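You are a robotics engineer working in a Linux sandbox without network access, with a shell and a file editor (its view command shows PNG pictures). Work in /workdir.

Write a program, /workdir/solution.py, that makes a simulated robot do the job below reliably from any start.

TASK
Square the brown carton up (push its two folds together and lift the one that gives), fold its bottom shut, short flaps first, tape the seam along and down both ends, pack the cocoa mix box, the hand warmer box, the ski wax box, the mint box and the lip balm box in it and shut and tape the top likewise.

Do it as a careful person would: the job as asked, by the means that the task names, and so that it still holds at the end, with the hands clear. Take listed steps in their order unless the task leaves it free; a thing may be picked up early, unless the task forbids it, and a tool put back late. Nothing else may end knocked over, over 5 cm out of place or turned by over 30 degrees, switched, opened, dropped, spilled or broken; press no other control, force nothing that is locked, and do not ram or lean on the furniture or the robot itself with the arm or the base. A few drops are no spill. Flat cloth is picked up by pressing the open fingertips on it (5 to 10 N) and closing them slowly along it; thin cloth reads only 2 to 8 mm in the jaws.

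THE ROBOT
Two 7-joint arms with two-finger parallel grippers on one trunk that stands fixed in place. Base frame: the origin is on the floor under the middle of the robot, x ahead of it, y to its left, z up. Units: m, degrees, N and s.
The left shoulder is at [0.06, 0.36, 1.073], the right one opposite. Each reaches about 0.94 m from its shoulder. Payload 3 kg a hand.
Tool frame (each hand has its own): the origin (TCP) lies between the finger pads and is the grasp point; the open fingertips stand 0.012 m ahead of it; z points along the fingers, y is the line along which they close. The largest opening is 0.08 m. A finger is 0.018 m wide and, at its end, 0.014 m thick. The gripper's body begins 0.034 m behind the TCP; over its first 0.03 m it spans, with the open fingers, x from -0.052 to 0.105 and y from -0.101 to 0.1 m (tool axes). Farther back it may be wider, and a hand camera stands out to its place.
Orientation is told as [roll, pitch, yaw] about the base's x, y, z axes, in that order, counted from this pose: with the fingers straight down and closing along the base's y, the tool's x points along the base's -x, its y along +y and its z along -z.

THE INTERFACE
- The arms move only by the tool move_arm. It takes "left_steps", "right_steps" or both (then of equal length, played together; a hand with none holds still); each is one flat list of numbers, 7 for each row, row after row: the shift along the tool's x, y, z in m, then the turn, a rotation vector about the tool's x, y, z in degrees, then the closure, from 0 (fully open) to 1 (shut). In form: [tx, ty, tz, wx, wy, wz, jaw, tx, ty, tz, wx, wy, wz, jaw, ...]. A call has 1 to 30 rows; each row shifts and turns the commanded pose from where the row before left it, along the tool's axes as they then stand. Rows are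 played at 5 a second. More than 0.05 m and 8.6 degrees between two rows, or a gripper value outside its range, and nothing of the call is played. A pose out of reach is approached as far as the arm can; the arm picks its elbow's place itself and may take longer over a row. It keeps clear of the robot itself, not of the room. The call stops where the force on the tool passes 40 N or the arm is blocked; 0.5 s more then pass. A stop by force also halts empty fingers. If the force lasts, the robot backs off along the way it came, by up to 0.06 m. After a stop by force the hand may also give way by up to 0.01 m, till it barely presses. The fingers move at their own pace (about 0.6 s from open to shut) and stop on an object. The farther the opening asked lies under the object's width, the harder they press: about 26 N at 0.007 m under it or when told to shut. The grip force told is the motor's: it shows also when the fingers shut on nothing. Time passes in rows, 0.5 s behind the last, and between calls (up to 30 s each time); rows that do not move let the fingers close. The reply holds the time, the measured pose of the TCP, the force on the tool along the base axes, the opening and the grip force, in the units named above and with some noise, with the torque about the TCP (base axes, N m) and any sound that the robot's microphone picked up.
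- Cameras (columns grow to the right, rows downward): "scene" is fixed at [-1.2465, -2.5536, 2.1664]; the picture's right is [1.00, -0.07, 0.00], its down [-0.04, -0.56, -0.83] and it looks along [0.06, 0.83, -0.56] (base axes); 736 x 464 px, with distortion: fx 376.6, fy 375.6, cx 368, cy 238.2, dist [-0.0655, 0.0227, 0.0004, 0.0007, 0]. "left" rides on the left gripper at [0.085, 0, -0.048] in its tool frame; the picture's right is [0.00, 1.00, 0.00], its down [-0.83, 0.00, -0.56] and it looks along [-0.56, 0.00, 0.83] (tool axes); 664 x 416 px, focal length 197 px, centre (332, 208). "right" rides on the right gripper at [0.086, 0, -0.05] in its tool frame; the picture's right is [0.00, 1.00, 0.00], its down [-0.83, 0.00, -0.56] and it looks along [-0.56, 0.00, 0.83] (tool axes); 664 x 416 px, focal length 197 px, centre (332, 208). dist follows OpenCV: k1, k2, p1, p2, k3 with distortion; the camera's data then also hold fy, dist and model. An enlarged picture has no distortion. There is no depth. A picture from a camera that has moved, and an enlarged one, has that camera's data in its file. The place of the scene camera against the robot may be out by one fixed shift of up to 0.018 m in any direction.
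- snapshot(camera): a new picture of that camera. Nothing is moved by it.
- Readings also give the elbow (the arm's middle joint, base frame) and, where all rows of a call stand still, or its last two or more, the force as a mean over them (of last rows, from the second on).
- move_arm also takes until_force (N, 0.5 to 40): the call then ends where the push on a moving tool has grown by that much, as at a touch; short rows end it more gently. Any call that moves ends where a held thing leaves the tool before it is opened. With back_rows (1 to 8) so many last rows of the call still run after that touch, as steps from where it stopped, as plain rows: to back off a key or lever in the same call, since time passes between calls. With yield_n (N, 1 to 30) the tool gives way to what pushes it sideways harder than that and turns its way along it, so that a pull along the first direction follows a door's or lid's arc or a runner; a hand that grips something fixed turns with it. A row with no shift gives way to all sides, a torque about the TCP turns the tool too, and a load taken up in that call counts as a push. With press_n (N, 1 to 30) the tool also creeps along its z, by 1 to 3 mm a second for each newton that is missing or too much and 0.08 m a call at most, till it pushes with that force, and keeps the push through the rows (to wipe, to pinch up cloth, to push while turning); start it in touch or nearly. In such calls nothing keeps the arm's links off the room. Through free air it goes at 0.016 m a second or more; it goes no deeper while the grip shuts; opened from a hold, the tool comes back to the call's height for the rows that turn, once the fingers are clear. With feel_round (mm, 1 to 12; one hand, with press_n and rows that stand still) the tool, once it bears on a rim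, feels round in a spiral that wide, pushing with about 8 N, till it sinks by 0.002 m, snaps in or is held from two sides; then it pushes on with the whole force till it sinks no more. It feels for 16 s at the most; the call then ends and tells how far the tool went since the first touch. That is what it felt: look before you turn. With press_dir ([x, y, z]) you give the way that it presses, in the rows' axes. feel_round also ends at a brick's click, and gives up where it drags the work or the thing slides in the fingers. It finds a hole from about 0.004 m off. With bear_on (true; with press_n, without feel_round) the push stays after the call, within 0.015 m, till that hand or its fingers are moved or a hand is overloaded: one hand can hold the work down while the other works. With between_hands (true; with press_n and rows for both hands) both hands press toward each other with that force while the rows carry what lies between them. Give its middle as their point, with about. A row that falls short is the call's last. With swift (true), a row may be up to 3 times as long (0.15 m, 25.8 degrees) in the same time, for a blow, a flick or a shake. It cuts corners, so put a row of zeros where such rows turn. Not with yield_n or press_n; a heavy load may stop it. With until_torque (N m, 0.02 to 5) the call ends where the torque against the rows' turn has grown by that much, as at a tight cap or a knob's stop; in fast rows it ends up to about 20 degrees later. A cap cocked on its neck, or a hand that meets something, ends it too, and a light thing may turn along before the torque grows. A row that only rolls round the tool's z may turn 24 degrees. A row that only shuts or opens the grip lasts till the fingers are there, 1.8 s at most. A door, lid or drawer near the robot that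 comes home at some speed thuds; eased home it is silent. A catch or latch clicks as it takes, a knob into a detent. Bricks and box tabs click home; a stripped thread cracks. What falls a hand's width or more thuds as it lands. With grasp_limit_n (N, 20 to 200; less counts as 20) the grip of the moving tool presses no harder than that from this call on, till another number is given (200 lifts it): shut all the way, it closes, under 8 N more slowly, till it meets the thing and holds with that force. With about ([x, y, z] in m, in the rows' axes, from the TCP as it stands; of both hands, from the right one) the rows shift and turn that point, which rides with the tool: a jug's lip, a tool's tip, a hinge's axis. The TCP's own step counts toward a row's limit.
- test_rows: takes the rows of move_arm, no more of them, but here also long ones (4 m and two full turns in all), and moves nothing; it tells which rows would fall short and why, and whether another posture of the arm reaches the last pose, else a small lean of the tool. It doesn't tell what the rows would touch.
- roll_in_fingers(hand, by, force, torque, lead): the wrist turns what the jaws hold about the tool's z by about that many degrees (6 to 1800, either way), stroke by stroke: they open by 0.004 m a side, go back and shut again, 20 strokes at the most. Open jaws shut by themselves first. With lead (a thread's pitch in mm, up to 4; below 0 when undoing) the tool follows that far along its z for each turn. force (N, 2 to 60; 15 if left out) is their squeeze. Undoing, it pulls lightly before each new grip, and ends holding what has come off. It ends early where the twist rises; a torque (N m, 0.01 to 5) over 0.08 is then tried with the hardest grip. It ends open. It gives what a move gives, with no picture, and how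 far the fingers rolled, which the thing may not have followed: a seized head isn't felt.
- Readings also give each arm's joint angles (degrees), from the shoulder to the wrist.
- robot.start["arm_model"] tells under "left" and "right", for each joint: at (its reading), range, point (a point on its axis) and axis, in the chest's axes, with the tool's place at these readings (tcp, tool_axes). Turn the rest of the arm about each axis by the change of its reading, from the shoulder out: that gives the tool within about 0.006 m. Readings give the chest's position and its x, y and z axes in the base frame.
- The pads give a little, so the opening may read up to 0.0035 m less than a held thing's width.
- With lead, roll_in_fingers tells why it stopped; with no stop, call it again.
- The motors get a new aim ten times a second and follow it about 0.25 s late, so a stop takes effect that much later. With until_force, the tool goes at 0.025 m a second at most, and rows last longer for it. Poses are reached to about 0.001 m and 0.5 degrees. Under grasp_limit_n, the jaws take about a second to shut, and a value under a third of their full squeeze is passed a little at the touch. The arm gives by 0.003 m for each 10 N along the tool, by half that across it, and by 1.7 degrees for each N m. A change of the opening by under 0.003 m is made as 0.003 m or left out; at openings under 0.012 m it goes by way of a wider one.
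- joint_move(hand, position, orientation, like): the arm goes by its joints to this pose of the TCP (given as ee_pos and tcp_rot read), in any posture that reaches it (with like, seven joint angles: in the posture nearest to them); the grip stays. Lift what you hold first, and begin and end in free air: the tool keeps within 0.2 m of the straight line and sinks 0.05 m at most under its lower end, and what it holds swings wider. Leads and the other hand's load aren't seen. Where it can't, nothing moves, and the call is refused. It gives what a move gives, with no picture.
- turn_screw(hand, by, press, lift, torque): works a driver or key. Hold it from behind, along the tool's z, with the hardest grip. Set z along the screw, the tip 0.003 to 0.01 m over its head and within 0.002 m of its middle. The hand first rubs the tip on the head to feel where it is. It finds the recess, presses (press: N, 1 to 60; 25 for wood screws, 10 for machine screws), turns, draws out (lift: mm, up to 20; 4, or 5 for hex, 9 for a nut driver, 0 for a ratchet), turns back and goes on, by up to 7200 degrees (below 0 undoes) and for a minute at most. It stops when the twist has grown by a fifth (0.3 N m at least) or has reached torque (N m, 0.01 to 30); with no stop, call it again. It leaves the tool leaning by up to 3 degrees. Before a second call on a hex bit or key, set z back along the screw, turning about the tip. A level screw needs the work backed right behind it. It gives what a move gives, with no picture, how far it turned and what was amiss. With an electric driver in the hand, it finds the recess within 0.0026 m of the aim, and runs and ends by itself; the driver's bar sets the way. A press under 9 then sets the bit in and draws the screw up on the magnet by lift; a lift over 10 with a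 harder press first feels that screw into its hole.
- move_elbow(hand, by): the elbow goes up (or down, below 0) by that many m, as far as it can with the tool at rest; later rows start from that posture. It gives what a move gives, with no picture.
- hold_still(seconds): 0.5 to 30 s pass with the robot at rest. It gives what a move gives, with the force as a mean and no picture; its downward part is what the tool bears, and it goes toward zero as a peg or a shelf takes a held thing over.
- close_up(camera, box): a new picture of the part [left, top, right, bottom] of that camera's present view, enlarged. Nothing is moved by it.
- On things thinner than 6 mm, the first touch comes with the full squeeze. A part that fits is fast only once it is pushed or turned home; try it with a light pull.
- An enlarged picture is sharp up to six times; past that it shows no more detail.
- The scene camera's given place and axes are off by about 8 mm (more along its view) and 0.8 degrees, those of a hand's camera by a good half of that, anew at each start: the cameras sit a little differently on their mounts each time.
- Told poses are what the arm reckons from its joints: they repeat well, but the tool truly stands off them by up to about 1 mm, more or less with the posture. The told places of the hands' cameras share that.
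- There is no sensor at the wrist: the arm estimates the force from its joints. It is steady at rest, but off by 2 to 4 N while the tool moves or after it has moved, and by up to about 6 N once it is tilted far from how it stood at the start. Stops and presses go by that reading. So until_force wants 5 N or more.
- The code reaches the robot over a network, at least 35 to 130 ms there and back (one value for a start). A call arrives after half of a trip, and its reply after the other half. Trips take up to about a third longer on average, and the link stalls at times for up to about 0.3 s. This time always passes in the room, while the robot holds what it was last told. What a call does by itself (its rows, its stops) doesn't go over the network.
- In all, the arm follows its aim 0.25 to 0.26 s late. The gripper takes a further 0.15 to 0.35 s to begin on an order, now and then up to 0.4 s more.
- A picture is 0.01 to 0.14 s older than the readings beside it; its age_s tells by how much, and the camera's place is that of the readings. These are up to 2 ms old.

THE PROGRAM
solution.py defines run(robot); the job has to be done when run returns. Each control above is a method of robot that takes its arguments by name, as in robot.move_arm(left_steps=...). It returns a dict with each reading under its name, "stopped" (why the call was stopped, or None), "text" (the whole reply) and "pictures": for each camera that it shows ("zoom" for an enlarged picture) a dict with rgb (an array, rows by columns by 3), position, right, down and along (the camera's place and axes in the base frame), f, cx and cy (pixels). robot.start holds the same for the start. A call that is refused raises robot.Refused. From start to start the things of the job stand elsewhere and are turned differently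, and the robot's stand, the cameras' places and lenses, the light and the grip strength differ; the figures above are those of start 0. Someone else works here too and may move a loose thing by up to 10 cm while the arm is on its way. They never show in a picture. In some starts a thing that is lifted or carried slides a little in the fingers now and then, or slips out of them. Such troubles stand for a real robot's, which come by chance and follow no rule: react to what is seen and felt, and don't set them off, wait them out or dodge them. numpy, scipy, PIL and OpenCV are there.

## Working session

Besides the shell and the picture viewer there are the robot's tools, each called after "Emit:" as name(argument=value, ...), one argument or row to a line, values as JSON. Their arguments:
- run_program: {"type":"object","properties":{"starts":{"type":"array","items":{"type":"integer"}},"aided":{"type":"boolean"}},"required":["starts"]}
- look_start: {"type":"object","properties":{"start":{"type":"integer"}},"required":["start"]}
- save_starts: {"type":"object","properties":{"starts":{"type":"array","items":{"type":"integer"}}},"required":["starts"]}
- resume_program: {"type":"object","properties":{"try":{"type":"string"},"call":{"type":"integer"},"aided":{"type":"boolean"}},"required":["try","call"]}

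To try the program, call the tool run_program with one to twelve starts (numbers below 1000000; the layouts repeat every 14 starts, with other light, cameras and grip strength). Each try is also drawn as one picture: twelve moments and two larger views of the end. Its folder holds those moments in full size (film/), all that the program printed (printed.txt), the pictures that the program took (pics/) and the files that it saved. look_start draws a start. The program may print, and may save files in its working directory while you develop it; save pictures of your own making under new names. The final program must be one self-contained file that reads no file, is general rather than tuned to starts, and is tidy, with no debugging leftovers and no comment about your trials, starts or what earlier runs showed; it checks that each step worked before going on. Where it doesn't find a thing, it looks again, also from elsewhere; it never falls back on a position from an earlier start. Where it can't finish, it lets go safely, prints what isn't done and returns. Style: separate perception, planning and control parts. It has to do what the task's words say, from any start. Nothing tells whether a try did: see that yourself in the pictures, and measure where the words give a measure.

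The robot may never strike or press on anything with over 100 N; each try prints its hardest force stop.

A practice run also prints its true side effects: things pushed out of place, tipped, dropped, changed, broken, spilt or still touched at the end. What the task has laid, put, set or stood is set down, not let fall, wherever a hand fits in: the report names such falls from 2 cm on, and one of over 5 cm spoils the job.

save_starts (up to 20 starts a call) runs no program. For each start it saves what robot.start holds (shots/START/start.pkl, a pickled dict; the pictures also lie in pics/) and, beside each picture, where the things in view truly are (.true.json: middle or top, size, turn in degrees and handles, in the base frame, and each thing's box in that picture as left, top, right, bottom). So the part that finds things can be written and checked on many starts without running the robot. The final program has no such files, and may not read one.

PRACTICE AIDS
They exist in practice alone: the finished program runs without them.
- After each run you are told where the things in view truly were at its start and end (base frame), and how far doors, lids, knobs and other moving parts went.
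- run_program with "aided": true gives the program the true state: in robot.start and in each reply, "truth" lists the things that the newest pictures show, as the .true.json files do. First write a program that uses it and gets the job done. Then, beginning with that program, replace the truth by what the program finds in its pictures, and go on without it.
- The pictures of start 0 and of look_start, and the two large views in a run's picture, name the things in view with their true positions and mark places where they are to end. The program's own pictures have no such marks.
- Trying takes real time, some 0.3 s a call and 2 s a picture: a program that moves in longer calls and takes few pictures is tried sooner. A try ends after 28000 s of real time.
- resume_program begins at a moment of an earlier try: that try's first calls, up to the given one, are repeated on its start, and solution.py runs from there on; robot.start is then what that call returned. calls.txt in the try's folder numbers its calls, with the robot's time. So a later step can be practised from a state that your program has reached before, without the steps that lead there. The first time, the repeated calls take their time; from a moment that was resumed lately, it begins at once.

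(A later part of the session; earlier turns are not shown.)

```bash
cd /workdir; cat src/5_control.py; sed -n 1,300p src/6_job.py
```

```text
# ======================================================================================
# Control
# ======================================================================================

class Arms:
    """Plays paths of hand poses on the robot and keeps its latest readings."""

    MAX_ROWS = 30
    PLAIN_POSTURE = [0, 0, 0, 120, 0, 60, 0]

    def __init__(self, robot):
        self.robot = robot
        self.reading = dict(robot.start)
        self.aim = {hand: self.pose(hand) for hand in SIDE}  # the commanded poses
        self.heard = []  # all sounds so far
        self.missed = []  # the poses that an arm has failed to reach

    def pose(self, hand):
        return hand_pose(self.reading, hand)

    def twist(self, hand):
        """The hand's twist, counted through whole turns as its last joint has made them."""
        last_joint = self.reading[hand + "_joint angles"][6]
        return nearest(swing_and_twist(self.pose(hand).R)[1], SIDE[hand] * last_joint)

    def force(self, hand):
        return np.array(self.reading[hand + "_force"])

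    def resync(self, hand):
        self.aim[hand] = self.pose(hand).with_gap(self.aim[hand].gap)

    def note(self, reply):
        self.reading.update(reply)
        for line in reply["text"].splitlines():
            self.heard += line.partition("heard:")[2].replace(",", " ").split()
        return reply

    def wait(self, seconds):
        self.note(self.robot.hold_still(seconds=seconds))

    def is_wound_up(self, hand):
        """Whether the upper arm has drifted far round, which costs it reach and room."""
        return np.abs(self.reading[hand + "_joint angles"])[[0, 2]].max() > 40

    def unwind(self, hand):
        """Goes back to the plain posture, with the hand about where it is."""
        with suppress(self.robot.Refused):
            self.note(self.robot.joint_move(
                hand=hand, position=self.reading[hand + "_ee_pos"],
                orientation=self.reading[hand + "_tcp_rot"], like=self.PLAIN_POSTURE))
            self.resync(hand)

    def move(self, paths, step=0.008, swing=5.0, **options):
        """Follows paths in rows of at most this step and swing. Tells if a touch ended it,
        where until_force asks for one; any other stop is a Trouble."""
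        rows, aims = self._rows(paths, step, swing)
        for first in range(0, len(aims), self.MAX_ROWS):
            last = min(first + self.MAX_ROWS, len(aims))
            steps = {hand + "_steps": np.ravel(rows[hand][first:last]).tolist() for hand in paths}
            reply = self.note(self.robot.move_arm(**steps, **options))
            self.aim.update(aims[last - 1])
            short = [hand for hand in paths if f"{hand} hand out of reach" in reply["text"]]
            missed = [hand for hand in short if self.pose(hand).apart(self.aim[hand])[0] > 0.012]
            self.missed += [self.aim[hand] for hand in missed]
            for hand in SIDE if reply["stopped"] else paths if "press_n" in options else short:
                self.resync(hand)  # a stop eases both hands off
            if reply["stopped"]:
                if "as much as was asked" in reply["stopped"]:
                    return True
                raise Trouble(reply["stopped"])
            if missed:
                raise Trouble(f"the {missed[0]} arm cannot reach a pose")
        return False

    def grip(self, hand, gap, **options):
        self.move({hand: [self.aim[hand].with_gap(gap)]}, **options)

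    def press(self, hand, direction, force, most, step=0.002, sound=None):
        """Feels forward, from at least two steps off, until the hand pushes with a force, a
        sound is heard or it has gone as far as it may. Gives how far it went."""
        start, pushes, heard = self.aim[hand], [], len(self.heard)
        for gone in np.arange(step, most + step / 2, step):
            self.move({hand: [start + gone * direction] * 4})  # still rows give a mean force
            pushes.append(-self.force(hand) @ direction)
            if sound in self.heard[heard:] or pushes[-1] - np.mean(pushes[:2]) > force:
                break
        return gone

    def _rows(self, paths, step, swing):
        """The rows for move_arm by hand, and the commanded poses after each row."""
        rows, aims = {hand: [] for hand in paths}, []
        now = {hand: self.aim[hand] for hand in paths}
        for leg in zip(*paths.values()):
            starts, goals = now, dict(zip(paths, leg))
            count = max(np.divide(starts[hand].apart(goal), (step, swing)).max()
                        for hand, goal in goals.items())
            count = max(int(np.ceil(count - 1e-6)), 1)
            for share in np.arange(1, count + 1) / count:
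                after = {hand: starts[hand].toward(goal, share) for hand, goal in goals.items()}
                for hand, pose in after.items():
                    change = now[hand].inverse() @ pose
                    rows[hand].append([*change.p, *turn_vector(change.R), 1 - pose.gap / FULL_GAP])
                aims.append(after)
                now = after
        return rows, aims


# ======================================================================================
# The job
# ======================================================================================

TRIES = 4
LEAST_RIPS = 10  # that a whole strip of tape makes as it is laid, before its end snaps


class Job:
    """The steps of the work. Each looks first, acts, and checks what came of it."""

    def __init__(self, robot):
        self.arms = Arms(robot)
        self.eyes = Eyes(robot, self.arms)
        self.scene = None
        self.held = None  # a hand, and the thing that it holds with its pose in the tool frame
        self.held_gap = None
        self.gun_home = None  # where the tape gun was taken from, until it is back
        self.upset = False  # by a trouble that has not been cleared up yet

    def steps(self):
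        def shutting(end):
            return [(f"fold the short {end} flaps", self.fold_short),
                    (f"fold the long {end} flaps", self.fold_long),
                    (f"tape the {end}", self.tape),
                    (f"put the tape gun back from the {end}", self.return_gun)]

        return [("find the things", self.survey),
                ("make room for the carton", self.make_room),
                ("square the carton up", self.square),
                ("stand the carton bottom up", lambda: self.turn_over("standing")),
                ("spread the long bottom flaps", self.spread),
                *shutting("bottom"),
                ("tip the carton on its end", lambda: self.turn_over("lying")),
                ("stand the carton upright", lambda: self.turn_over("standing")),
                ("make room for packing", self.make_room),
                ("spread the long top flaps", self.spread),
                *[(f"pack the {name}", lambda name=name: self.pack(name)) for name in GOODS],
                *shutting("top")]

    # ---- Getting about ----

    def travel(self, goals):
        for hand in goals:
            self.arms.resync(hand)
        load = self.held[1] if self.held and self.held[0] in goals else None
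        twists = {hand: self.arms.twist(hand) for hand in goals}
        self.arms.move(transit(self.scene, self.arms.aim, twists, goals, load), 0.036, 8)

    def park(self, *hands):
        goals = {hand: parked(hand, self.scene.table) for hand in hands}
        if any(self.arms.aim[hand].apart(goal)[0] > 0.01 for hand, goal in goals.items()):
            self.travel(goals)

    def unwind(self):
        holding = self.held[0] if self.held else None
        for hand in SIDE:
            if hand != holding and self.arms.is_wound_up(hand):
                self.park(hand)
                self.arms.unwind(hand)

    def approach(self, plan, update):
        """Brings hands to the start of a plan, and looks from there. Plans anew for as long
        as that shows the work to lie elsewhere. Gives the rest of the paths."""
        paths = plan()
        for _ in range(5):
            self.travel({hand: path[0] for hand, path in paths.items()})
            update(self.eyes.look(*paths))
            paths = plan()
            if all(np.less(self.arms.aim[hand].apart(path[0]), (0.015, 8)).all()
                   for hand, path in paths.items()):
                self.arms.move(part(paths, 0, 1))
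                return part(paths, 1)
        raise Trouble("the work does not stay where it is seen")

    def approach_carton(self, plan):
        """The plan is for the carton as seen last. If it is not there, it is looked for."""
        is_sure = False

        def update(views):
            nonlocal is_sure
            if self.held:
                self.see_held(views)
            if not (is_sure or is_there(views, self.scene)):
                before = self.scene.carton
                is_sure = is_same_place(self.see_carton(), before)

        return self.approach(lambda: plan(self.scene.carton), update)

    # ---- Holding ----

    def take_hold(self, hand, thing, width, force):
        """Shuts the jaws on a thing, checks their gap, and lifts it."""
        self.held, self.held_gap = (hand, thing), width
        try:
            self.arms.grip(hand, 0.0, grasp_limit_n=force)
        except Trouble:  # a jolt as they meet the thing halts the jaws
            self.arms.grip(hand, 0.0)
        if not self.is_holding():
            self.let_go(min(width + 2 * PICK_PLAY, FULL_GAP), 0.06)
            raise Trouble(f"the {thing.name} is not in the fingers")
        self.arms.move({hand: [self.arms.aim[hand] + 0.05 * Z]}, 0.012)

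    def is_holding(self):
        self.arms.wait(0.5)
        return abs(self.arms.pose(self.held[0]).gap - self.held_gap) < 0.006

    def let_go(self, gap, rise):
        hand = self.held[0]
        self.arms.grip(hand, gap)
        self.held = None
        self.arms.move({hand: [self.arms.aim[hand] + rise * Z]}, 0.015)

    # ---- Looking ----

    def survey(self):
        """Finds the things, the table's height and the true places of the hands' cameras."""
        arms = self.arms
        height = max(SHOULDER[2], *(arms.pose(hand).p[2] for hand in SIDE))
        arms.move({hand: [arms.aim[hand] + (height - arms.aim[hand].p[2]) * Z,
                          Pose((0.6, WORK_PLACE[1] + 0.24 * side, SHOULDER[2]), tool(), FULL_GAP)]
                   for hand, side in SIDE.items()}, 0.036, 8)
        self.scene, self.eyes.mounts = Scene(USUAL_TABLE), {hand: Pose() for hand in SIDE}
        views = self.eyes.look(*SIDE)
        carton = self.search("carton", lambda views: find_flat_carton(views, USUAL_TABLE), views)
        self.scene = Scene(carton.pose.p[2], carton)
        for yaw in (-25, 50, 120):
            self.travel({hand: carton.pose @ Pose((0, 0.16 * side, 0.26), tool(-side * yaw, 10), FULL_GAP)
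                         for hand, side in SIDE.items()})
            views += self.eyes.look(*SIDE)
        self.scene, self.eyes.mounts = calibrated(views, self.scene)
        self.see_gun(views)
        for name in GOODS:
            self.see_box(name, views)
        self.scene, self.eyes.mounts = calibrated(views, self.scene, self.feel_table())

    def feel_table(self):
        """The table's height, by a light touch at a free spot near the carton."""
        scene = self.scene
        spots = [Pose((x, y, scene.table + TIP), tool(), 0.0)
                 for x in np.arange(0.58, 0.8, 0.04) for y in np.arange(-0.44, 0.37, 0.04)]
        blocks = scene.blocks()
        spot = max(spots, key=lambda pose: clearance(hand_points(pose), blocks))
        hand = hand_for(spot.p)
        self.travel({hand: spot + 0.05 * Z})
        self.arms.move({hand: [spot + 0.015 * Z]})
        if not self.arms.move({hand: [spot + -0.02 * Z]}, 0.003, until_force=6):
            raise Trouble("the table is not felt where it is seen")
        table = self.arms.pose(hand).p[2] - TIP - 0.0005
        self.arms.move({hand: [spot + 0.05 * Z]}, 0.02)
        return table

    def search(self, name, find, views=()):
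        """What a finder makes of these views, or else of views from ever other places."""
        found = find(views) if views else None
        views = []
        for goals in lookouts(self.scene):
            if found:
                break
            if self.held:
                goals[self.held[0]] = goals[self.held[0]].with_gap(None)
            self.travel(goals)
            views += self.eyes.look(*SIDE)
            found = find(views)
        if not found:
            raise Trouble(f"the {name} is not seen")
        return found

    def expect(self, carton):
        """What the carton is about to become. Until it is seen again, it may also be as it was."""
        self.scene.instead.append(self.scene.carton)
        self.scene.carton = carton

    def see_carton(self, bends=()):
        scene = self.scene
        scene.carton = self.search("carton", lambda views: find_carton(views, scene, bends))
        scene.instead = []
        return scene.carton

    def see_box(self, name, views):
        scene = self.scene
        box = scene.loose[name] = self.search(name, lambda views: find_box(views, name, scene), views)
        inside = Box(name, scene.carton.pose.inverse() @ box.pose)
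        if scene.carton.is_open() and is_inside(inside):
            scene.packed[name] = inside
            del scene.loose[name]

    def see_gun(self, views):
        self.scene.gun = self.search("tape gun", lambda views: find_gun(views, self.scene), views)

    def see_held(self, views):
        """Measures how the held thing sits in the fingers."""
        hand, thing = self.held
        pose = self.arms.pose(hand)
        seen = find_held(views, replace(thing, pose=pose @ thing.pose), pose)
        if seen is None:
            raise Trouble(f"the {thing.name} is not seen in the hand")
        self.held = hand, replace(seen, pose=pose.inverse() @ seen.pose)

    # ---- Boxes on the table ----

    def make_room(self):
        """Moves the boxes that are in the way, or could not be grasped later, to better places."""
        scene = self.scene
        for _ in range(12):
            room = needed_room(scene)
            futures = {name: packing_scene(scene, name) for name in GOODS}

            def is_clear(box, margin=0.012):
                return clearance(room, box.blocks()) > margin

            def is_good(box, margin=0.012):
                return is_clear(box, margin) and grasp_to_pack(
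                    futures[box.name], box, usual_grips()[box.name], margin)

            boxes = sorted(scene.loose.values(), key=lambda box: -box.pose.p[0])
            in_the_way = [box.name for box in boxes if not is_clear(box, 0.005)]
            awkward = [box.name for box in boxes if not is_good(box, 0.005)]
            if not (any(self.shift(name, is_good) for name in awkward)
                    or any(self.shift(name, is_clear) for name in in_the_way)):
                break
        if in_the_way:
            raise Trouble(f"the {in_the_way[0]} is in the way")

    def shift(self, name, is_good):
        """Brings a box one move nearer to lying flat at a good place, if there is a way."""
        scene, box = self.scene, self.scene.loose[name]
        if toppling(scene, box):
            self.topple(name)
        elif grasp_to_move(scene, box, is_good):
            self.take_box(name, lambda box: grasp_to_move(scene, box, is_good))
            self.lay_box_down(is_good)
        elif not any(any_grasps(scene, box)) and dragging(scene, box):
            self.drag(name)
        else:
            return False
        return True

    def approach_box(self, name, plan, first_pose):
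        """Brings the nearer hand over a box. Gives that hand, and the plan for the box."""
        plans = []

        def paths():
            box = self.scene.loose[name]
            plans.append((hand_for(box.pose.p), plan(box)))
            hand, result = plans[-1]
            if result is None:
                raise Trouble(f"the {name} cannot be handled where it lies")
            self.park(*(other for other in SIDE if other != hand))
            return {hand: [first_pose(result) + 0.07 * Z]}

        self.approach(paths, lambda views: self.see_box(name, views))
        return plans[-1]

    def topple(self, name):
        hand, way = self.approach_box(name, lambda box: toppling(self.scene, box), itemgetter(0))
        self.arms.move({hand: way[:1]}, 0.01)
        self.arms.move({hand: way[1:]}, 0.005)
        self.arms.move({hand: [way[-1] + 0.1 * Z]}, 0.02)
        self.see_box(name, self.eyes.look(hand))

    def drag(self, name):
        arms = self.arms
        hand, (start, shift) = self.approach_box(name, lambda box: dragging(self.scene, box),
                                                 itemgetter(0))
        arms.move({hand: [start + 0.004 * Z]}, 0.01)
        down = dict(press_n=8, press_dir=(-Z @ start.R).tolist())
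        arms.move({hand: [arms.aim[hand]] * 8 + [arms.aim[hand] + shift]}, 0.007, **down)
        arms.move({hand: [arms.aim[hand] + 0.09 * Z]}, 0.015)
        self.scene.loose[name] = Box(name, self.scene.loose[name].pose + shift)
        self.see_box(name, self.eyes.look(hand))

    def take_box(self, name, plan):
        arms = self.arms
        hand, (grasp, held) = self.approach_box(name, plan, itemgetter(0))
        arms.move({hand: [grasp]}, 0.01)
        self.scene.loose[name] = Box(name, grasp @ held.pose)
        self.take_hold(hand, held, np.abs(held.pose.R[1]) @ held.size, force=20)

    def lay_box_down(self, is_good):
        hand, box = self.held
        old = self.scene.loose[box.name].pose

        def plan():
            release = (laying_down(self.scene, hand, self.held[1], old, is_good)
                       or laying_down(self.scene, hand, self.held[1], old, lambda box: True))
            if release is None:
                raise Trouble(f"there is no room for the {box.name}")
            return release

        self.travel({hand: plan().with_gap(0.0) + 0.04 * Z})
        self.see_held(self.eyes.look(hand))
        release = plan()
        if release.apart(self.arms.aim[hand])[0] > 0.05:
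            self.travel({hand: release.with_gap(0.0) + 0.04 * Z})
        self.arms.move({hand: [release.with_gap(0.0) + height * Z for height in (0.04, 0.001)]}, 0.007)
        self.scene.loose[box.name] = Box(box.name, release @ self.held[1].pose)
        self.let_go(release.gap, 0.08)
        self.see_box(box.name, self.eyes.look(hand))
```

```bash
cd /workdir; sed -n 301,570p src/6_job.py
```

```text
    # ---- The carton ----

    def square(self):
        arms = self.arms
        if self.scene.carton.stance == "flat":
            arms.move(self.approach_carton(lambda carton: part(squaring(carton)[0][0], 0, 2)), 0.012)
            (together, over, back, leave), squared = squaring(self.scene.carton)
            self.expect(replace(self.scene.carton, skew=70))
            self.expect(squared)
            arms.move(part(together, 2), 0.002)
            arms.move(over, 0.012, 8)
            arms.wait(10)  # card keeps more of a fold that is held for a while
            arms.move(back, 0.012, 8)
            arms.move(leave, 0.012)
        if self.see_carton().stance != "lying" or abs(self.scene.carton.skew) > 25:
            raise Trouble("the carton has not stayed square")

    def carry(self, plan):
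        self.approach_carton(lambda carton: plan(carton)[0][0][0])
        stages, result = plan(self.scene.carton)
        self.expect(result)
        for paths, step in stages[1:]:
            self.arms.move(paths, step)
        self.see_carton()

    def turn_over(self, stance):
        if self.scene.carton.stance != stance:
            self.carry(turning_over)
        if self.scene.carton.stance != stance:
            raise Trouble("the carton has not turned over")

    def centre(self):
        """Only at the work place are both ends of the carton within reach."""
        for _ in range(2):
            off = self.scene.carton.pose.apart(work_pose(self.scene.table))
            if np.greater(off, (0.011, 2.5)).any():
                self.carry(centring)

    def spread(self):
        self.centre()
        paths = self.approach_carton(spreading)
        self.expect(self.scene.carton.bent(LONG_FLAPS, SPREAD))
        self.arms.move(part(paths, 0, -1))
        self.arms.wait(10)
        self.arms.move(part(paths, -1), 0.02)
        if self.see_carton(LONG_FLAPS).flaps[LONG_FLAPS].max() > -45:
            raise Trouble("the long flaps have not stayed spread")

    def fold_short(self):
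        paths = self.approach_carton(folding_short)
        self.expect(self.scene.carton.bent(SHORT_FLAPS, 60))
        self.arms.move(part(paths, 0, 1), 0.012)
        self.arms.move(part(paths, 1, -1), 0.006)
        self.arms.wait(12)
        self.arms.move(part(paths, -1), 0.02)
        if self.see_carton(SHORT_FLAPS).flaps[SHORT_FLAPS].min() < 50:
            raise Trouble("the short flaps have not stayed folded")

    def fold_long(self):
        """The short flaps are held down until the first long flap lies on them."""
        arms = self.arms
        self.park("left")
        hold = self.approach_carton(holding_short)
        arms.move(part(hold, 0, 1))
        carton, folds = self.scene.carton, {}
        for hand, number in zip(SIDE, LONG_FLAPS):
            folds.update(folding_long(carton, hand))
            self.travel({hand: folds[hand][0]})
            arms.move({hand: folds[hand][1:-1]})
            self.expect(self.scene.carton.bent([number, *SHORT_FLAPS], (42, 87, 87)))
            if hand == "left":
                arms.move(part(hold, 1), 0.02)
        arms.wait(10)
        arms.move(part(folds, -1), 0.015)
        if self.see_carton(LONG_FLAPS).flaps[LONG_FLAPS].min() < 28:
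            raise Trouble("the long flaps have not stayed folded")

    # ---- Taping ----

    def tape(self):
        """The left hand holds the flaps shut while the right one draws the gun over them."""
        arms, scene = self.arms, self.scene
        self.centre()
        self.park("right")
        arms.move(self.approach_carton(holding_seam), 0.006)
        self.expect(scene.carton.bent(LONG_FLAPS + SHORT_FLAPS, 90))
        self.travel({"right": carton_viewpoints(scene.carton)["right"] + -0.06 * Y})
        carton = scene.carton = find_carton(self.eyes.look(*SIDE), scene) or scene.carton
        self.take_gun()
        arms.move(part(holding_seam(carton), -1), 0.004)
        self.travel({"right": self.gun_hand(GUN_READY)})
        heard = len(arms.heard)
        rips = [self.tape_far_wall(), self.tape_seam(), self.tape_near_wall()]
        arms.move(part(holding_beside_seam(carton), 5), 0.015)
        unbroken = " ".join(arms.heard[heard:]).partition("snap")[0]
        if not all(rips) or unbroken.count("rip") < LEAST_RIPS:
            raise Trouble("the tape was not heard to go on all the way")
        for aside in (0, 0.12):
            self.travel({"left": carton_viewpoints(carton)["left"] + -aside * Y})
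            views = self.eyes.look("left")
            scene.carton = find_carton(views, replace(scene, instead=[])) or carton
            if is_taped(views[0], scene.carton):
                scene.instead = []
                return
        raise Trouble("the tape is not seen on the seam")

    def gun_hand(self, key):
        return gun_at(self.scene.carton, *key) @ self.held[1].pose.inverse()

    def guide(self, keys, step):
        """Takes the gun through keys. Counts the rips that tape makes as it is laid."""
        heard = len(self.arms.heard)
        self.arms.move({"right": [self.gun_hand(key) for key in keys]}, step, 6)
        return self.arms.heard[heard:].count("rip")

    def press_roller(self, direction, force, most):
        """Feels forward until the tape sticks. Gives how far it went, and the rips."""
        heard = len(self.arms.heard)
        gone = self.arms.press("right", self.scene.carton.pose.R @ direction, force, most, sound="rip")
        return gone, self.arms.heard[heard:].count("rip")

    def tape_far_wall(self):
        keys = to_far_wall()
        self.guide(keys[:1], 0.03)
        self.see_held(self.eyes.look("left"))  # the handle blinds the right hand's camera
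        self.guide(keys, 0.012)
        gone, rips = self.press_roller(-X, 5.5, 0.026)
        for along in keys[-1][0] - gone - (0.001, 0.004, 0.007):
            rips += self.guide([(along, -TAPE_DOWN, FAR_SLOPE), (along, 0.006 - TAPE_DOWN, FAR_SLOPE)],
                               0.003)
            if rips:
                break
        return rips + self.guide([(along - 0.002, -0.004, FAR_SLOPE)], 0.005)

    def tape_seam(self):
        """Halfway along, the left hand gets out of the gun's way."""
        beside, keys = holding_beside_seam(self.scene.carton), over_far_edge()
        self.guide(keys, 0.005)
        gone, rips = self.press_roller(-Z, 8, 0.016)
        far_half, near_half = along_seam(keys[-1][1] - gone - 0.0005)
        rips += self.guide(far_half, 0.006)
        self.arms.move(part(beside, 0, 1), 0.01)
        self.arms.move(part(beside, 1, 4), 0.03, 8)
        self.arms.move(part(beside, 4, 5), 0.005)
        return rips + self.guide(near_half, 0.007)

    def tape_near_wall(self):
        along, height, slope = along_seam(0)[1][-1]
        gone, rips = self.press_roller(X, 7, 0.016)
        along += gone + 0.0015
        rips += self.guide([(along, height, slope), (along + 0.0015, -TAPE_DOWN, slope)], 0.005)
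        cut, away = cutting(along)
        self.guide(cut, 0.012)
        self.guide(away, 0.025)
        return rips

    def take_gun(self):
        arms = self.arms
        paths = self.approach(lambda: taking_gun(self.scene.gun), self.see_gun)
        arms.move(part(paths, 0, 2), 0.012)
        arms.move(part(paths, 2, 3), 0.002)
        arms.move(part(paths, 3), 0.001, until_force=10)
        arms.move({"right": [arms.aim["right"] + 0.0015 * Z]})
        self.gun_home = self.gun_home or self.scene.gun.pose
        sunk = arms.pose("right").p[2] - self.scene.gun.pose.p[2] - GUN_GRIP.p[2]
        self.take_hold("right", Gun((GUN_GRIP + sunk * Z).inverse()), HANDLE.size[1], force=200)

    def return_gun(self):
        if self.gun_home is None:
            return
        arms = self.arms
        if self.held is None:
            self.take_gun()
        down = self.gun_home @ self.held[1].pose.inverse()
        self.travel({"right": down + 0.05 * Z})
        arms.move({"right": [down + 0.015 * Z]})
        arms.move({"right": [down + -0.01 * Z]}, 0.002, until_force=8)
        self.scene.gun = Gun(self.gun_home)
        self.let_go(0.048, 0.08)
        self.see_gun(self.eyes.look("right"))
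        if np.greater(self.scene.gun.pose.apart(self.gun_home), (0.025, 12)).any():
            raise Trouble("the tape gun does not lie where it belongs")
        self.gun_home = None

    # ---- Packing ----

    def pack(self, name):
        arms, scene = self.arms, self.scene
        if name in scene.packed:
            return
        slot, grips = slot_and_grips(scene.packed, name)
        for _ in range(4):
            if grasp_to_pack(scene, scene.loose[name], grips):
                break
            self.shift(name, lambda box: grasp_to_pack(scene, box, grips, 0.012))
        self.take_box(name, lambda box: grasp_to_pack(scene, box, grips))
        hand, box = self.held

        def plan(carton):
            release = setting_down(scene.packed, slot, self.held[1])[0]
            if release is None:
                raise Trouble(f"the {name} cannot be lowered into the carton as it is held")
            release = carton.pose @ release.with_gap(0.0)
            return {hand: [release + 0.14 * Z, release + 0.03 * Z, release]}

        paths = self.approach_carton(plan)
        arms.move(part(paths, 0, 1), 0.012)
        arms.move(part(paths, 1), 0.004)
        scene.loose[name] = Box(name, scene.carton.pose @ slot + box.size[2] / 2 * Z)
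        self.let_go(box.size[1] + RELEASE_PLAY, 0.13)
        self.see_box(name, self.eyes.look(hand))
        if name not in scene.packed:
            raise Trouble(f"the {name} does not lie well in the carton")

    # ---- After a trouble ----

    def recover(self):
        """Draws the hands off, puts down what they hold, and finds everything anew."""
        arms, scene = self.arms, self.scene
        scene.missed = arms.missed
        if self.held and not self.is_holding():
            self.held = None
        for hand in ("right", "left"):  # tape that is still on the gun must not lift the carton
            arms.resync(hand)
            rise = scene.table + 0.26 - hand_points(arms.pose(hand))[:, 2].min()
            if rise > 0:
                arms.move({hand: [arms.aim[hand] + 0.02 * Z]}, 0.005)
                arms.move({hand: [arms.aim[hand] + min(rise, 0.2) * Z]}, 0.02)
        if self.held and isinstance(self.held[1], Gun):
            self.return_gun()
        elif self.held:
            self.lay_box_down(lambda box: True)
        self.see_carton(LONG_FLAPS + SHORT_FLAPS)
        views = self.eyes.look(*SIDE)
        self.see_gun(views)
        for name in list(scene.loose):
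            self.see_box(name, views)

    def attempt(self, what, step):
        """Tells if a step was done, in at most a few tries."""
        for _ in range(TRIES):
            try:
                if self.upset:
                    self.recover()
                    self.upset = False
                if step != self.survey:
                    self.unwind()
                step()
                return True
            except Trouble as trouble:
                print(f"Trying to {what}: {trouble}.")
                self.upset = step != self.survey
        return False


def run(robot):
    job = Job(robot)
    steps = job.steps()
    for index, (what, step) in enumerate(steps):
        if not job.attempt(what, step):
            job.attempt("let go", lambda: None)
            print("Not done: " + "; ".join(what for what, _ in steps[index:]) + ".")
            return
    job.attempt("take the hands away", lambda: job.park(*SIDE))
```

```bash
cd /workdir; cat dev/sum.sh dev/q.py dev/overlay_check.py dev/overlay_log.py dev/build.sh dev/resume.py dev/ed.py
```

```text
#!/bin/bash
# digest of runs: sum.sh 061
for d in /workdir/runs/$1_*/; do echo "## $d"; grep "TROUBLE\|OFF\|NOTFOUND\|MOVED\|out of reach\|^END\|stopped in\|thud\|Error" $d/log.txt | grep -v "as much as was asked" | grep -v "see box \[11, 12\]" | grep -v "see carton.*lying.*MOVED 0.0[01]. [0-3] *$" | sed 's/approached as far as the arm can//; s/(1 is at the shoulder)//' | cut -c1-${2:-210}; done
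# replay of recorded finder calls (new format): q.py RUN:CALL ...  draws found and true
from pt import *
import os
def folder(r):
    a,b=r.split('_'); return f'/workdir/runs/{int(a):03d}_start{b}/'
_D={}
def data(r):
    if r not in _D: _D[r]=pickle.load(open(folder(r)+'dev.pkl','rb'))
    return _D[r]
def nview(r,call,mounts):
    s=next(s for s in data(r)['shots'] if s['call']==call); rgb=cv2.imread(folder(r)+f's{call:03d}.png')[:,:,::-1].copy()
    v=View(s['hand'],{**s['pic'],'rgb':rgb},s['reading'],mounts[s['hand']]); v.rgb=rgb; v.call=call; v.shot=s; return v
def ncases(r):
    for k,calls,a,o,t,mo in data(r)['cases']: yield k,calls,unplain(m,a),unplain(m,o),unplain(m,t),unplain(m,mo)
FIND=dict(flat='find_flat_carton',carton='find_carton',there='is_there',box='find_box',gun='find_gun',held='find_held',calib='calibrated')
def get(spec):
    r,c=spec.split(':')[:2]; want=spec.split(':')[2:]
    k,calls,a,o,t,mo=next(x for x in ncases(r) if int(c) in x[1][-2:] and (not want or want[0] in (x[0],str(x[2][0])[:3])))
    return k,[nview(r,c,mo) for c in calls],a,o,t
def lines(im,v,thing,col,sc):
    for _,b in thing.parts():
        P=b.corners(); L=v.camera.inverse()@P
        for i in range(8):
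            for j in range(i+1,8):
                if bin(i^j).count('1')==1 and min(L[i,2],L[j,2])>0.01:
                    p,q=[(L[k,:2]*v.focus/L[k,2]+v.centre+0.5)*sc-0.5 for k in (i,j)]
                    cv2.line(im,*[tuple(np.round((np.array(im.shape[1::-1])-1-x)*8).astype(int).tolist()) for x in (p,q)],col,1,cv2.LINE_AA,3)
    return im
if __name__=='__main__':
    ims=[]; sc=float(os.environ.get('SC',1.3))
    for spec in sys.argv[1:]:
        k,V,a,o,t=get(spec); t0=time.time(); f=globals()[FIND[k]](V,*a)
        if k=='there': print('there',f); f=fitted(V,a[0].carton,ON_TABLE); o=None
        print(spec,k,'now',f and (f.pose.p*1000).round(),'vs run',o and err(f,o),'vs true',t and err(f,t),'ag',f and round(agreement(V,f),2),f'{time.time()-t0:.1f}s')
        for v in V[-2:]:
            im=draw(v,[f],sc=sc,blind=False)
            if k=='held': lines(im,v,a[0],(255,255,0),sc)
            ims.append(im)
    sheet(ims,2 if len(ims)>1 else 1)


# ---------------- development overlay: checks of what is seen ----------------
def true_box(name,guess=None,truth=None):
    t=next((t for t in (truth or DEV['truth']) if t['name']==name),None)
    if t is None: return None
    yaw=t['yaw'] if guess is None else nearest(t['yaw'],guess.pose.yaw,180)
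    if t['tilt']>3: log('   tilted',t)
    if t['tilt']>170 or t['tilt']<10: return Box(name,level(*t['centre'],yaw))
    return Box(name,level(*t['centre'],yaw)@Pose(R=turn(t['tilt']*(X if t['centre'][2]-0.74<0.031 else Y))))
def true_gun(truth=None):
    t=next((t for t in (truth or DEV['truth']) if t['name']=='red tape gun'),None)
    if t is not None and t['tilt']>3: log('   tilted',t)
    return t and Gun(level(*t['centre'],t['yaw'])@Pose((0.1415,-0.0505,0)))
def true_carton(guess,truth=None):
    truth=truth or DEV['truth']
    ts=[t for t in truth if t['name'].startswith('brown carton') and 'centre' in t]
    if len(ts)<3: return None
    P=np.array([t['centre'] for t in ts]); best=None
    def make(x): return Carton(guess.pose@level(x[0],x[1],0,x[2]*300),guess.stance,min(guess.skew+x[3]*300,88.0001+(guess.stance!='flat')),guess.flaps+x[4:]*1000*(guess.stance!='flat'))
    def cen(c): return np.array([b.pose.p for b in c.blocks()])
    C0=cen(guess); wall=np.array([not t['name'].endswith('flap') for t in ts]); 
    for sh in [np.zeros(3)]+[P[wall][0]-c for c in C0[:4] if wall.any()]:
        x=np.zeros(12); x[:2]=(sh@guess.pose.R)[:2]
        for it in range(2):
            D=np.linalg.norm(P[:,None]-cen(make(x))[None],axis=2); D[wall,4:]+=1; D[~wall,:4]+=1; idx=D.argmin(1)
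            r=least_squares(lambda x:np.r_[(cen(make(x))[idx]-P).ravel(),x[3:]*0.02],x,max_nfev=6); x=r.x
        if best is None or r.cost<best[0]: best=(r.cost,x)
        if best[0]<1e-6*len(ts)*3: break
    rms=np.sqrt(2*best[0]/len(ts))
    if rms>0.003: log(f'   true carton rms {rms:.4f}')
    return make(best[1]) if rms<0.01 else None
def true_held(guess):
    t=TT('red tape gun' if isinstance(guess,Gun) else guess.name)
    if t is None: return guess
    if isinstance(guess,Gun):
        h,c=np.array(t['handles'][0]),np.array(t['centre']); h0,c0=np.array([-0.235,0.033,0]),np.array([-0.1415,0.0505,0]); G=guess.pose.R
        ax=np.cross(unit(G@(c0-h0)),unit(c-h)); n=G[:,1]; G=turn(np.degrees(ax@n)*n)@G
        return Gun(Pose((h+c)/2-G@(h0+c0)/2,G))
    R=guess.pose.R; now=np.degrees(np.arcsin(R[2,0])); want=t['tilt']*(1 if now>-1 else -1)
    return Box(guess.name,Pose(t['centre'],R@turn((now-want)*Y) if abs(now-want)>1.5 else R))

_View_init=View.__init__
def _vi(s,hand,picture,reading,mount): _View_init(s,hand,picture,reading,mount); s.call=picture.get('call')
View.__init__=_vi
def true_of(kind,out,a):
    if not DEV['truth']: return None
    try:
        if kind=='carton': return true_carton(out or a[0].carton)
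        if kind=='box': return true_box(a[0],out)
        if kind=='gun': return true_gun()
        if kind=='held': return true_held(out or a[0])
    except Exception as e: log('   truth failed',repr(e))
def recorded(kind,f):
    def g(views,*a):
        args=plain(a); t0=time.process_time(); out=f(views,*a); dt=time.process_time()-t0; extra=''
        thing=out if isinstance(out,(Box,Gun,Carton)) else None; true=true_of(kind,thing,a)
        DEV['cases'].append((kind,[v.call for v in views],args,plain(out),plain(true),{v.hand:plain(v.mount) for v in views}))
        if thing:
            S=DEV['job'].scene; extra=f' ag{agreement([v.behind(S.blocks(without=[thing.name])) for v in views],thing):.2f}'
            old=a[0] if kind=='held' else S.carton if kind=='carton' else S.gun if kind=='gun' else S.loose.get(thing.name)
            if kind=='held': d=a[0].pose.inverse()@out.pose; extra+=f' moved{fmt(d.p)}{fmt(turn_vector(d.R),1)}'
            elif old and old.pose.apart(thing.pose)[0]>0.008: extra+=' MOVED %.3f %.0f'%old.pose.apart(thing.pose)
            if true:
                d=thing.pose.p-true.pose.p; y=nearest(thing.pose.yaw-true.pose.yaw,0,180); fl=np.abs(thing.flaps-true.flaps)[:4].max() if kind=='carton' else 0
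                if np.linalg.norm(d)>0.004 or abs(y)>4 or fl>12: extra+=f' OFF{fmt(d)}{y:.0f} fl{fl:.0f}'
        if kind=='calib': log('   mounts',{h[0]:fmt(p.p)+fmt(turn_vector(p.R),10) for h,p in out[1].items()},show(out[0]))
        else: log(f'   see {kind} {[v.call for v in views][-2:]}:',show(out)+extra,f'{dt:.0f}s'*(dt>3),'NOTFOUND '+str(a[0] if kind=='box' else '') if out is None else '')
        return out
    return g
_is_taped=is_taped
def is_taped(v,c):
    r=_is_taped(v,c); log('   see taped',r); return r
for _n,_k in dict(find_flat_carton='flat',calibrated='calib',find_carton='carton',is_there='there',find_box='box',find_gun='gun',find_held='held').items(): globals()[_n]=recorded(_k,globals()[_n])


# ---------------- development overlay: logging ----------------
import builtins, json, pickle, os, time, traceback
from scipy.optimize import least_squares
def log(*a):
    with open('log.txt','a') as f: builtins.print(*a,file=f)
DEV=dict(q=1,truth=[],n=0,job=None,call=0,shots=[],t=0)
def fmt(v,k=1000): return str(np.round(np.asarray(v,float)*k).astype(int).tolist()).replace(', ',',')
def brief():
    s={t['name'].replace('brown carton ','').replace(' flap','').replace(' bottom','B').replace(' top','T').replace('ack','').replace('ront','').replace('eft','').replace('ight',''):round(t['now']) for t in DEV['truth'] if 'now' in t and abs(t['now'])>2 and abs(t['now']-90)>1.5 and t['name'] not in('brown carton right wall','brown carton back wall')}
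    t=TT('brown carton')
    return ' '.join(f'{k}{v}' for k,v in sorted(s.items()))+(f" {fmt(t['centre'])}{t['yaw']:.0f}/{t['tilt']}" if t else '')
def TT(name): return next((t for t in DEV['truth'] if t['name']==name),None)
class Spy:
    def __init__(s,robot): s._r=robot; s.start=robot.start; s.Refused=robot.Refused; DEV['truth']=robot.start.get('truth') or []
    def __getattr__(s,name):
        f=getattr(s._r,name)
        def call(**kw):
            r=f(**kw); DEV['call']+=1; DEV['t']=r.get('time',DEV['t'])
            if name=='snapshot':
                DEV['shots'].append(dict(call=DEV['call'],hand=kw['camera'],truth=r.get('truth'),pic={k:v for k,v in r['pictures'][kw['camera']].items() if k!='rgb'},reading={k:v for k,v in DEV['job'].arms.reading.items() if k not in('truth','pictures','arm_model','text')}))
                r['pictures'][kw['camera']]['call']=DEV['call']
                cv2.imwrite(f"s{DEV['call']:03d}.png",np.asarray(r['pictures'][kw['camera']]['rgb'])[:,:,::-1])
                if 'truth' in r:
                    fresh={t['name']:t for t in (DEV['truth'] if DEV.get('lastsnap')==DEV['call']-1 else [])}; fresh.update({t['name']:t for t in r['truth']}); DEV['truth']=list(fresh.values()); DEV['lastsnap']=DEV['call']
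            else:
                if 'truth' in r: DEV['truth']=r['truth']
                hs=[h for h in SIDE if h+'_steps' in kw]
                who=[x.name for x in traceback.extract_stack()[-5:-1] if x.name not in('move','note','<lambda>','call','wrapped','run')]
                extra=[l for l in r['text'].split('\n') if l.strip() and not l.startswith(('left_','right_','chest','time')) and 'joints allow' not in l]
                log(f"  {DEV['call']} t{r.get('time')} {'>'.join(who[-2:])}",' '.join(f"{h[0]}{fmt(r[h+'_ee_pos'])}F{fmt(r[h+'_force'],1)}w{r[h+'_grip_width']*1000:.0f}"+(' q'+fmt(r[h+'_joint angles'],1) if DEV.get('q') or name=='joint_move' else '') for h in hs+[kw.get('hand')]*('hand' in kw)),brief(),*[e[:150] for e in extra])
            return r
        return call
def plain(x):
    if isinstance(x,Pose): return ('Pose',x.p,x.R,x.gap)
    if isinstance(x,Box): return ('Box',x.name,plain(x.pose))
    if isinstance(x,Gun): return ('Gun',plain(x.pose))
    if isinstance(x,Carton): return ('Carton',plain(x.pose),x.stance,x.skew,x.flaps)
    if isinstance(x,Scene): return ('Scene',x.table,plain(x.carton),plain(x.gun),plain(x.loose),plain(x.packed),plain(x.instead))
    if isinstance(x,dict): return ('View',x['call']) if 'rgb' in x else {k:plain(v) for k,v in x.items()}
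    if isinstance(x,(list,tuple)): return [plain(v) for v in x]
    return x
DEV['cases']=[]
def show(x):
    if isinstance(x,Carton): return f"{x.stance}{fmt(x.pose.p)} yaw{x.pose.yaw:.1f} skew{x.skew:.1f} {fmt(x.flaps,1)}"
    if isinstance(x,(Box,Gun)): return f"{x.name}{fmt(x.pose.p)} yaw{x.pose.yaw:.1f} tilt{np.degrees(np.arccos(min(1,abs(x.pose.R[2,2])))):.0f}"
    if isinstance(x,Scene): return f"table {x.table:.4f} "+'; '.join(show(t) for t in (x.carton,x.gun,*x.loose.values()) if t)
    return str(x)
_Job_init=Job.__init__
def _init(s,robot): _Job_init(s,robot); DEV['job']=s
Job.__init__=_init
_steps=Job.steps
def _logged_steps(s):
    def wrap(what,f):
        def wrapped():
            log(f"== {what} (call {DEV['call']}, t {DEV['t']})")
            DEV.setdefault('states',{})[DEV['call']]=(what,plain(s.scene),plain(s.gun_home),plain(getattr(s.eyes,'mounts',None)))
            try: f()
            except Trouble as t: log('TROUBLE',what,t); raise
        return wrapped
    return [(w,wrap(w,f)) for w,f in _steps(s)]
Job.steps=_logged_steps
_recover=Job.recover
def _logged_recover(s):
    log(f"== recover (call {DEV['call']})")
    try: _recover(s)
    except Trouble as t: log('TROUBLE recover',t); raise
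Job.recover=_logged_recover
_run=run
def run(robot):
    t0=time.time()
    try: _run(Spy(robot))
    except SystemExit: pass
    except Exception as e: log(traceback.format_exc()); print('CRASH',repr(e))
    finally:
        pickle.dump({k:DEV.get(k) for k in ('shots','cases','states')},open('dev.pkl','wb')); log(f"END call {DEV['call']} t {DEV['t']} real {time.time()-t0:.0f} cpu {time.process_time():.0f}")
#!/bin/bash
# build.sh [overlay ...]
cd /workdir; cat src/[1-6]_*.py > solution.py
for o in "$@"; do cat dev/overlay_$o.py >> solution.py; done
python3 -m py_compile solution.py && wc -l solution.py
# resume.py RUN_NUMBER CALL : appends an overlay that restores the job's state as it was at that call
import sys,glob,pickle,base64
a=sys.argv[1].split("_"); d=glob.glob(f"/workdir/runs/{int(a[0]):03d}_"+("start"+a[1] if len(a)>1 else "*")+"/")[0]; D=pickle.load(open(d+"dev.pkl","rb"))
if len(sys.argv)<3: print({k:v[0] for k,v in D['states'].items()}); sys.exit()
c=int(sys.argv[2]); blob=base64.b64encode(pickle.dumps(D['states'][c])).decode()
open('/workdir/solution.py','a').write(f'''

import base64
def unplain(x):
    if isinstance(x,tuple) and x and isinstance(x[0],str):
        k=x[0]
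        if k=='Pose': return Pose(*x[1:])
        if k in('Box','Gun','Carton','Scene'): return globals()[k](*[unplain(v) for v in x[1:]])
    if isinstance(x,dict): return {{k:unplain(v) for k,v in x.items()}}
    if isinstance(x,list): return [unplain(v) for v in x]
    return x
_all_steps=Job.steps
def _resumed(s):
    what,scene,home,mounts=pickle.loads(base64.b64decode("{blob}"))
    s.scene,s.gun_home=unplain(scene),unplain(home); DEV['call']={c}
    if mounts is not None: s.eyes.mounts=unplain(mounts)
    steps=_all_steps(s); return steps[[w for w,_ in steps].index(what):]
Job.steps=_resumed
''')
print(d,c,D['states'][c][0])
def sub(f,a,b):
    s=open(f).read(); assert s.count(a)==1,(f,a,s.count(a)); open(f,'w').write(s.replace(a,b))
def between(f,a,b,new):
    s=open(f).read(); i=s.index(a); j=s.index(b,i); open(f,'w').write(s[:i]+new+s[j:])
G,S,V,P,C,J=['/workdir/src/'+n+'.py' for n in ('1_geometry','2_shapes','3_perception','4_planning','5_control','6_job')]
```

```bash
cd /workdir; dev/sum.sh 062 170 | head -150
```

```text
## /workdir/runs/062_start1/
   see carton [229, 230]: standing[657,-59,740] yaw-15.5 skew0.9 [-2,-5,8,1,81,90,91,90] ag0.74 OFF[-4,1,0]-1 fl8  
   see carton [240, 241]: standing[657,-61,740] yaw-14.7 skew-0.8 [-64,-81,6,0,81,90,91,90] ag0.69 OFF[-5,-1,0]1 fl19  
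   see carton [254, 255]: None 4s NOTFOUND 
   see carton [257, 258]: None 5s NOTFOUND 
   see carton [260, 261]: None 7s NOTFOUND 
   see carton [263, 264]: None 10s NOTFOUND 
TROUBLE pack the cocoa mix box the carton is not seen
   see held [267]: cocoa mix box[815,276,797] yaw-179.9 tilt0 ag0.94 moved[0,0,-1][0,-1,0] OFF[-1,-1,-5]0 fl0  
   see carton [273, 274]: standing[658,-58,740] yaw-15.3 skew0.4 [-56,-77,7,0,81,90,91,90] ag0.74 OFF[-4,2,0]-0 fl16  
   see carton [289, 290]: None 3s NOTFOUND 
   see carton [292, 293]: None 5s NOTFOUND 
   see carton [295, 296]: None 7s NOTFOUND 
   see carton [298, 299]: None 9s NOTFOUND 
TROUBLE pack the cocoa mix box the carton is not seen
   see held [302]: cocoa mix box[815,275,796] yaw179.8 tilt1 ag0.95 moved[1,1,-2][1,-1,0] OFF[-1,-1,-5]0 fl0  
   see carton [308, 309]: standing[656,-60,740] yaw-16.4 skew-0.3 [-71,-63,7,1,81,90,91,90] ag0.72 OFF[-6,0,0]-1 fl13 45s 
   see carton [324, 325]: None 4s NOTFOUND 
   see carton [327, 328]: None 6s NOTFOUND 
   see carton [330, 331]: None 8s NOTFOUND 
   see carton [333, 334]: None 10s NOTFOUND 
TROUBLE pack the cocoa mix box the carton is not seen
   see held [337]: cocoa mix box[816,275,796] yaw179.8 tilt1 ag0.97 moved[0,0,-2][0,-1,0] OFF[-1,0,-5]0 fl0  
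   see carton [343, 344]: standing[657,-61,740] yaw-15.3 skew-0.6 [-68,-80,8,0,81,90,91,90] ag0.71 OFF[-5,-1,0]-0 fl19 3s 
   see carton [361, 362]: None 3s NOTFOUND 
   see carton [364, 365]: None 6s NOTFOUND 
   see carton [367, 368]: None 8s NOTFOUND 
   see carton [370, 371]: None 10s NOTFOUND 
TROUBLE pack the cocoa mix box the carton is not seen
   see held [374]: cocoa mix box[815,275,797] yaw-179.8 tilt1 ag0.95 moved[1,-1,-2][0,-1,0] OFF[-2,-1,-4]0 fl0  
   see carton [380, 381]: standing[657,-58,740] yaw-15.4 skew0.4 [-57,-77,8,0,81,90,91,90] ag0.75 OFF[-4,2,0]-0 fl16  
END call 383 t 919.1 real 1217 cpu 199
## /workdir/runs/062_start2/
   see held [41]: lip balm box[762,-349,795] yaw179.1 tilt4 ag0.75 moved[3,-2,4][0,-4,-1] OFF[-4,1,4]0 fl0  
   see carton [198]: standing[673,-55,740] yaw-8.0 skew1.2 [86,90,90,82,0,0,0,0] ag0.78 MOVED 0.015 6  
   see carton [261, 262]: None 3s NOTFOUND 
   see box [306]: ski wax box[628,-28,761] yaw-170.9 tilt0 ag0.97 MOVED 0.012 1  
   see carton [374, 375]: standing[672,-62,740] yaw-15.6 skew1.0 [92,93,89,82,86,90,90,82] ag0.76 MOVED 0.015 0 OFF[-1,1,0]-1 fl59 38s 
   see carton [380, 381]: standing[672,-62,740] yaw-15.4 skew0.9 [86,87,90,78,86,90,90,82] ag0.74 OFF[-1,1,0]-1 fl52  
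   see carton [394, 395]: None 5s NOTFOUND 
   see carton [397, 398]: None 8s NOTFOUND 
   see carton [400, 401]: None 12s NOTFOUND 
   see carton [403, 404]: None 16s NOTFOUND 
TROUBLE tape the top the carton is not seen
   see carton [406, 407]: standing[659,-58,740] yaw-15.8 skew-1.2 [41,83,91,77,86,90,90,82] ag0.74 OFF[-3,0,0]-1 fl49  
   see carton [414, 415]: standing[659,-58,740] yaw-15.8 skew-1.7 [41,84,88,77,86,90,90,82] ag0.72 OFF[-3,0,0]-1 fl50  
   see carton [421, 422]: standing[653,-62,740] yaw-14.4 skew-0.6 [86,89,88,90,86,90,90,82] ag0.84 OFF[-8,-4,0]0 fl2  
   see held [436]: tape gun[791,-101,895] yaw-176.1 tilt88 ag0.67 moved[-3,-2,5][0,-2,-1] OFF[0,-3,1]7 fl0  
TROUBLE tape the top the tape was not heard to go on all the way
   see carton [479, 480]: None 62s NOTFOUND 
   see carton [482, 483]: None 117s NOTFOUND 
   see carton [485, 486]: None 159s NOTFOUND 
   see carton [488, 489]: None 214s NOTFOUND 
TROUBLE recover the carton is not seen
   see carton [491, 492]: None 62s NOTFOUND 
   see carton [494, 495]: None 113s NOTFOUND 
   see carton [497, 498]: None 156s NOTFOUND 
   see carton [500, 501]: None 211s NOTFOUND 
TROUBLE recover the carton is not seen
   see carton [503, 504]: None 58s NOTFOUND 
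   see carton [506, 507]: None 116s NOTFOUND 
   see carton [509, 510]: None 167s NOTFOUND 
   see carton [512, 513]: None 219s NOTFOUND 
TROUBLE recover the carton is not seen
   see carton [515, 516]: None 58s NOTFOUND 
   see carton [518, 519]: None 111s NOTFOUND 
   see carton [521, 522]: None 155s NOTFOUND 
   see carton [524, 525]: None 196s NOTFOUND 
TROUBLE recover the carton is not seen
   see carton [527, 528]: None 51s NOTFOUND 
   see carton [530, 531]: None 104s NOTFOUND 
   see carton [533, 534]: None 151s NOTFOUND 
   see carton [536, 537]: None 194s NOTFOUND 
TROUBLE recover the carton is not seen
   see carton [539, 540]: None 53s NOTFOUND 
   see carton [542, 543]: None 106s NOTFOUND 
   see carton [545, 546]: None 151s NOTFOUND 
   see carton [548, 549]: None 205s NOTFOUND 
TROUBLE recover the carton is not seen
END call 549 t 1820.8 real 4914 cpu 3315
## /workdir/runs/062_start3/
   see held [133]: tape gun[794,-103,962] yaw-168.9 tilt88 ag0.74 moved[-1,-2,5][0,-3,0] OFF[0,0,1]8 fl0  
   see carton [249, 250]: None 3s NOTFOUND 
   see box [298]: mint box[743,-558,752] yaw55.6 tilt0 ag0.97 MOVED 0.096 176  
TROUBLE tape the top the tape was not heard to go on all the way
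  420 t930.2 let_go>grip r[720,-418,759]F[-2,1,1]w48 q[-1,44,-4,107,14,17,-19] l wall88 [676,12,792]-12/90 stops so far: 1, the hardest at 40 N stopped in row 1 (right ha
TROUBLE recover stopped in row 1 (right hand): the force on the tool passed its limit at 40 N (the readings are from after the stop); the commanded pose is now the measur
  427 t942.9 let_go>grip r[722,-419,758]F[0,-1,1]w48 q[-2,44,-3,107,12,17,-18] l wall88 [676,12,792]-12/90 stops so far: 2, the hardest at 40 N stopped in row 1 (right ha
TROUBLE recover stopped in row 1 (right hand): the force on the tool passed its limit at 40 N (the readings are from after the stop); the commanded pose is now the measur
   see held [459]: tape gun[800,-101,890] yaw-169.3 tilt88 ag0.82 moved[-1,-2,5][0,-3,-1] OFF[0,-2,0]10 fl0  
TROUBLE tape the top the tape was not heard to go on all the way
END call 505 t 1103.3 real 1484 cpu 49
## /workdir/runs/062_start9/
  31 t66.7 take_box>take_hold l[848,304,822]F[0,0,-2]w48 q[10,66,0,54,-34,64,-76]  stopped in row 5 (left hand): the held thing left the tool; the commanded pose is now t
TROUBLE make room for the carton stopped in row 5 (left hand): the held thing left the tool; the commanded pose is now the measured one
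  58 t106.3 shift>take_box r[687,-298,776]F[2,0,2]w68 q[-3,40,9,108,-11,32,10]  [717,17,742]-93/0 stops so far: 1, the hardest at 40 N stopped in row 7 (right hand): the 
TROUBLE make room for the carton stopped in row 7 (right hand): the force on the tool passed its limit at 40 N (the readings are from after the stop); the commanded pose 
   see box [64, 65]: mint box[640,-319,751] yaw179.3 tilt0 ag0.97 MOVED 0.073 4  
   see held [155]: tape gun[805,-101,959] yaw179.2 tilt89 ag0.83 moved[-1,-2,4][0,-1,-1] OFF[1,3,-1]-10 fl0  
   see carton [249, 250]: None 3s NOTFOUND 
   see carton [252, 253]: None 6s NOTFOUND 
   see carton [255, 256]: None 7s NOTFOUND 
   see carton [258, 259]: None 10s NOTFOUND 
TROUBLE pack the cocoa mix box the carton is not seen
   see carton [284, 285]: None 4s NOTFOUND 
   see carton [287, 288]: None 5s NOTFOUND 
   see carton [290, 291]: None 8s NOTFOUND 
   see carton [293, 294]: None 10s NOTFOUND 
TROUBLE pack the cocoa mix box the carton is not seen
   see carton [319, 320]: None 3s NOTFOUND 
   see carton [322, 323]: None 5s NOTFOUND 
   see carton [325, 326]: None 7s NOTFOUND 
   see carton [328, 329]: None 10s NOTFOUND 
TROUBLE pack the cocoa mix box the carton is not seen
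   see carton [356, 357]: None 3s NOTFOUND 
   see carton [359, 360]: None 6s NOTFOUND 
   see carton [362, 363]: None 8s NOTFOUND 
   see carton [365, 366]: None 10s NOTFOUND 
TROUBLE pack the cocoa mix box the carton is not seen
END call 378 t 835.5 real 1092 cpu 160
```

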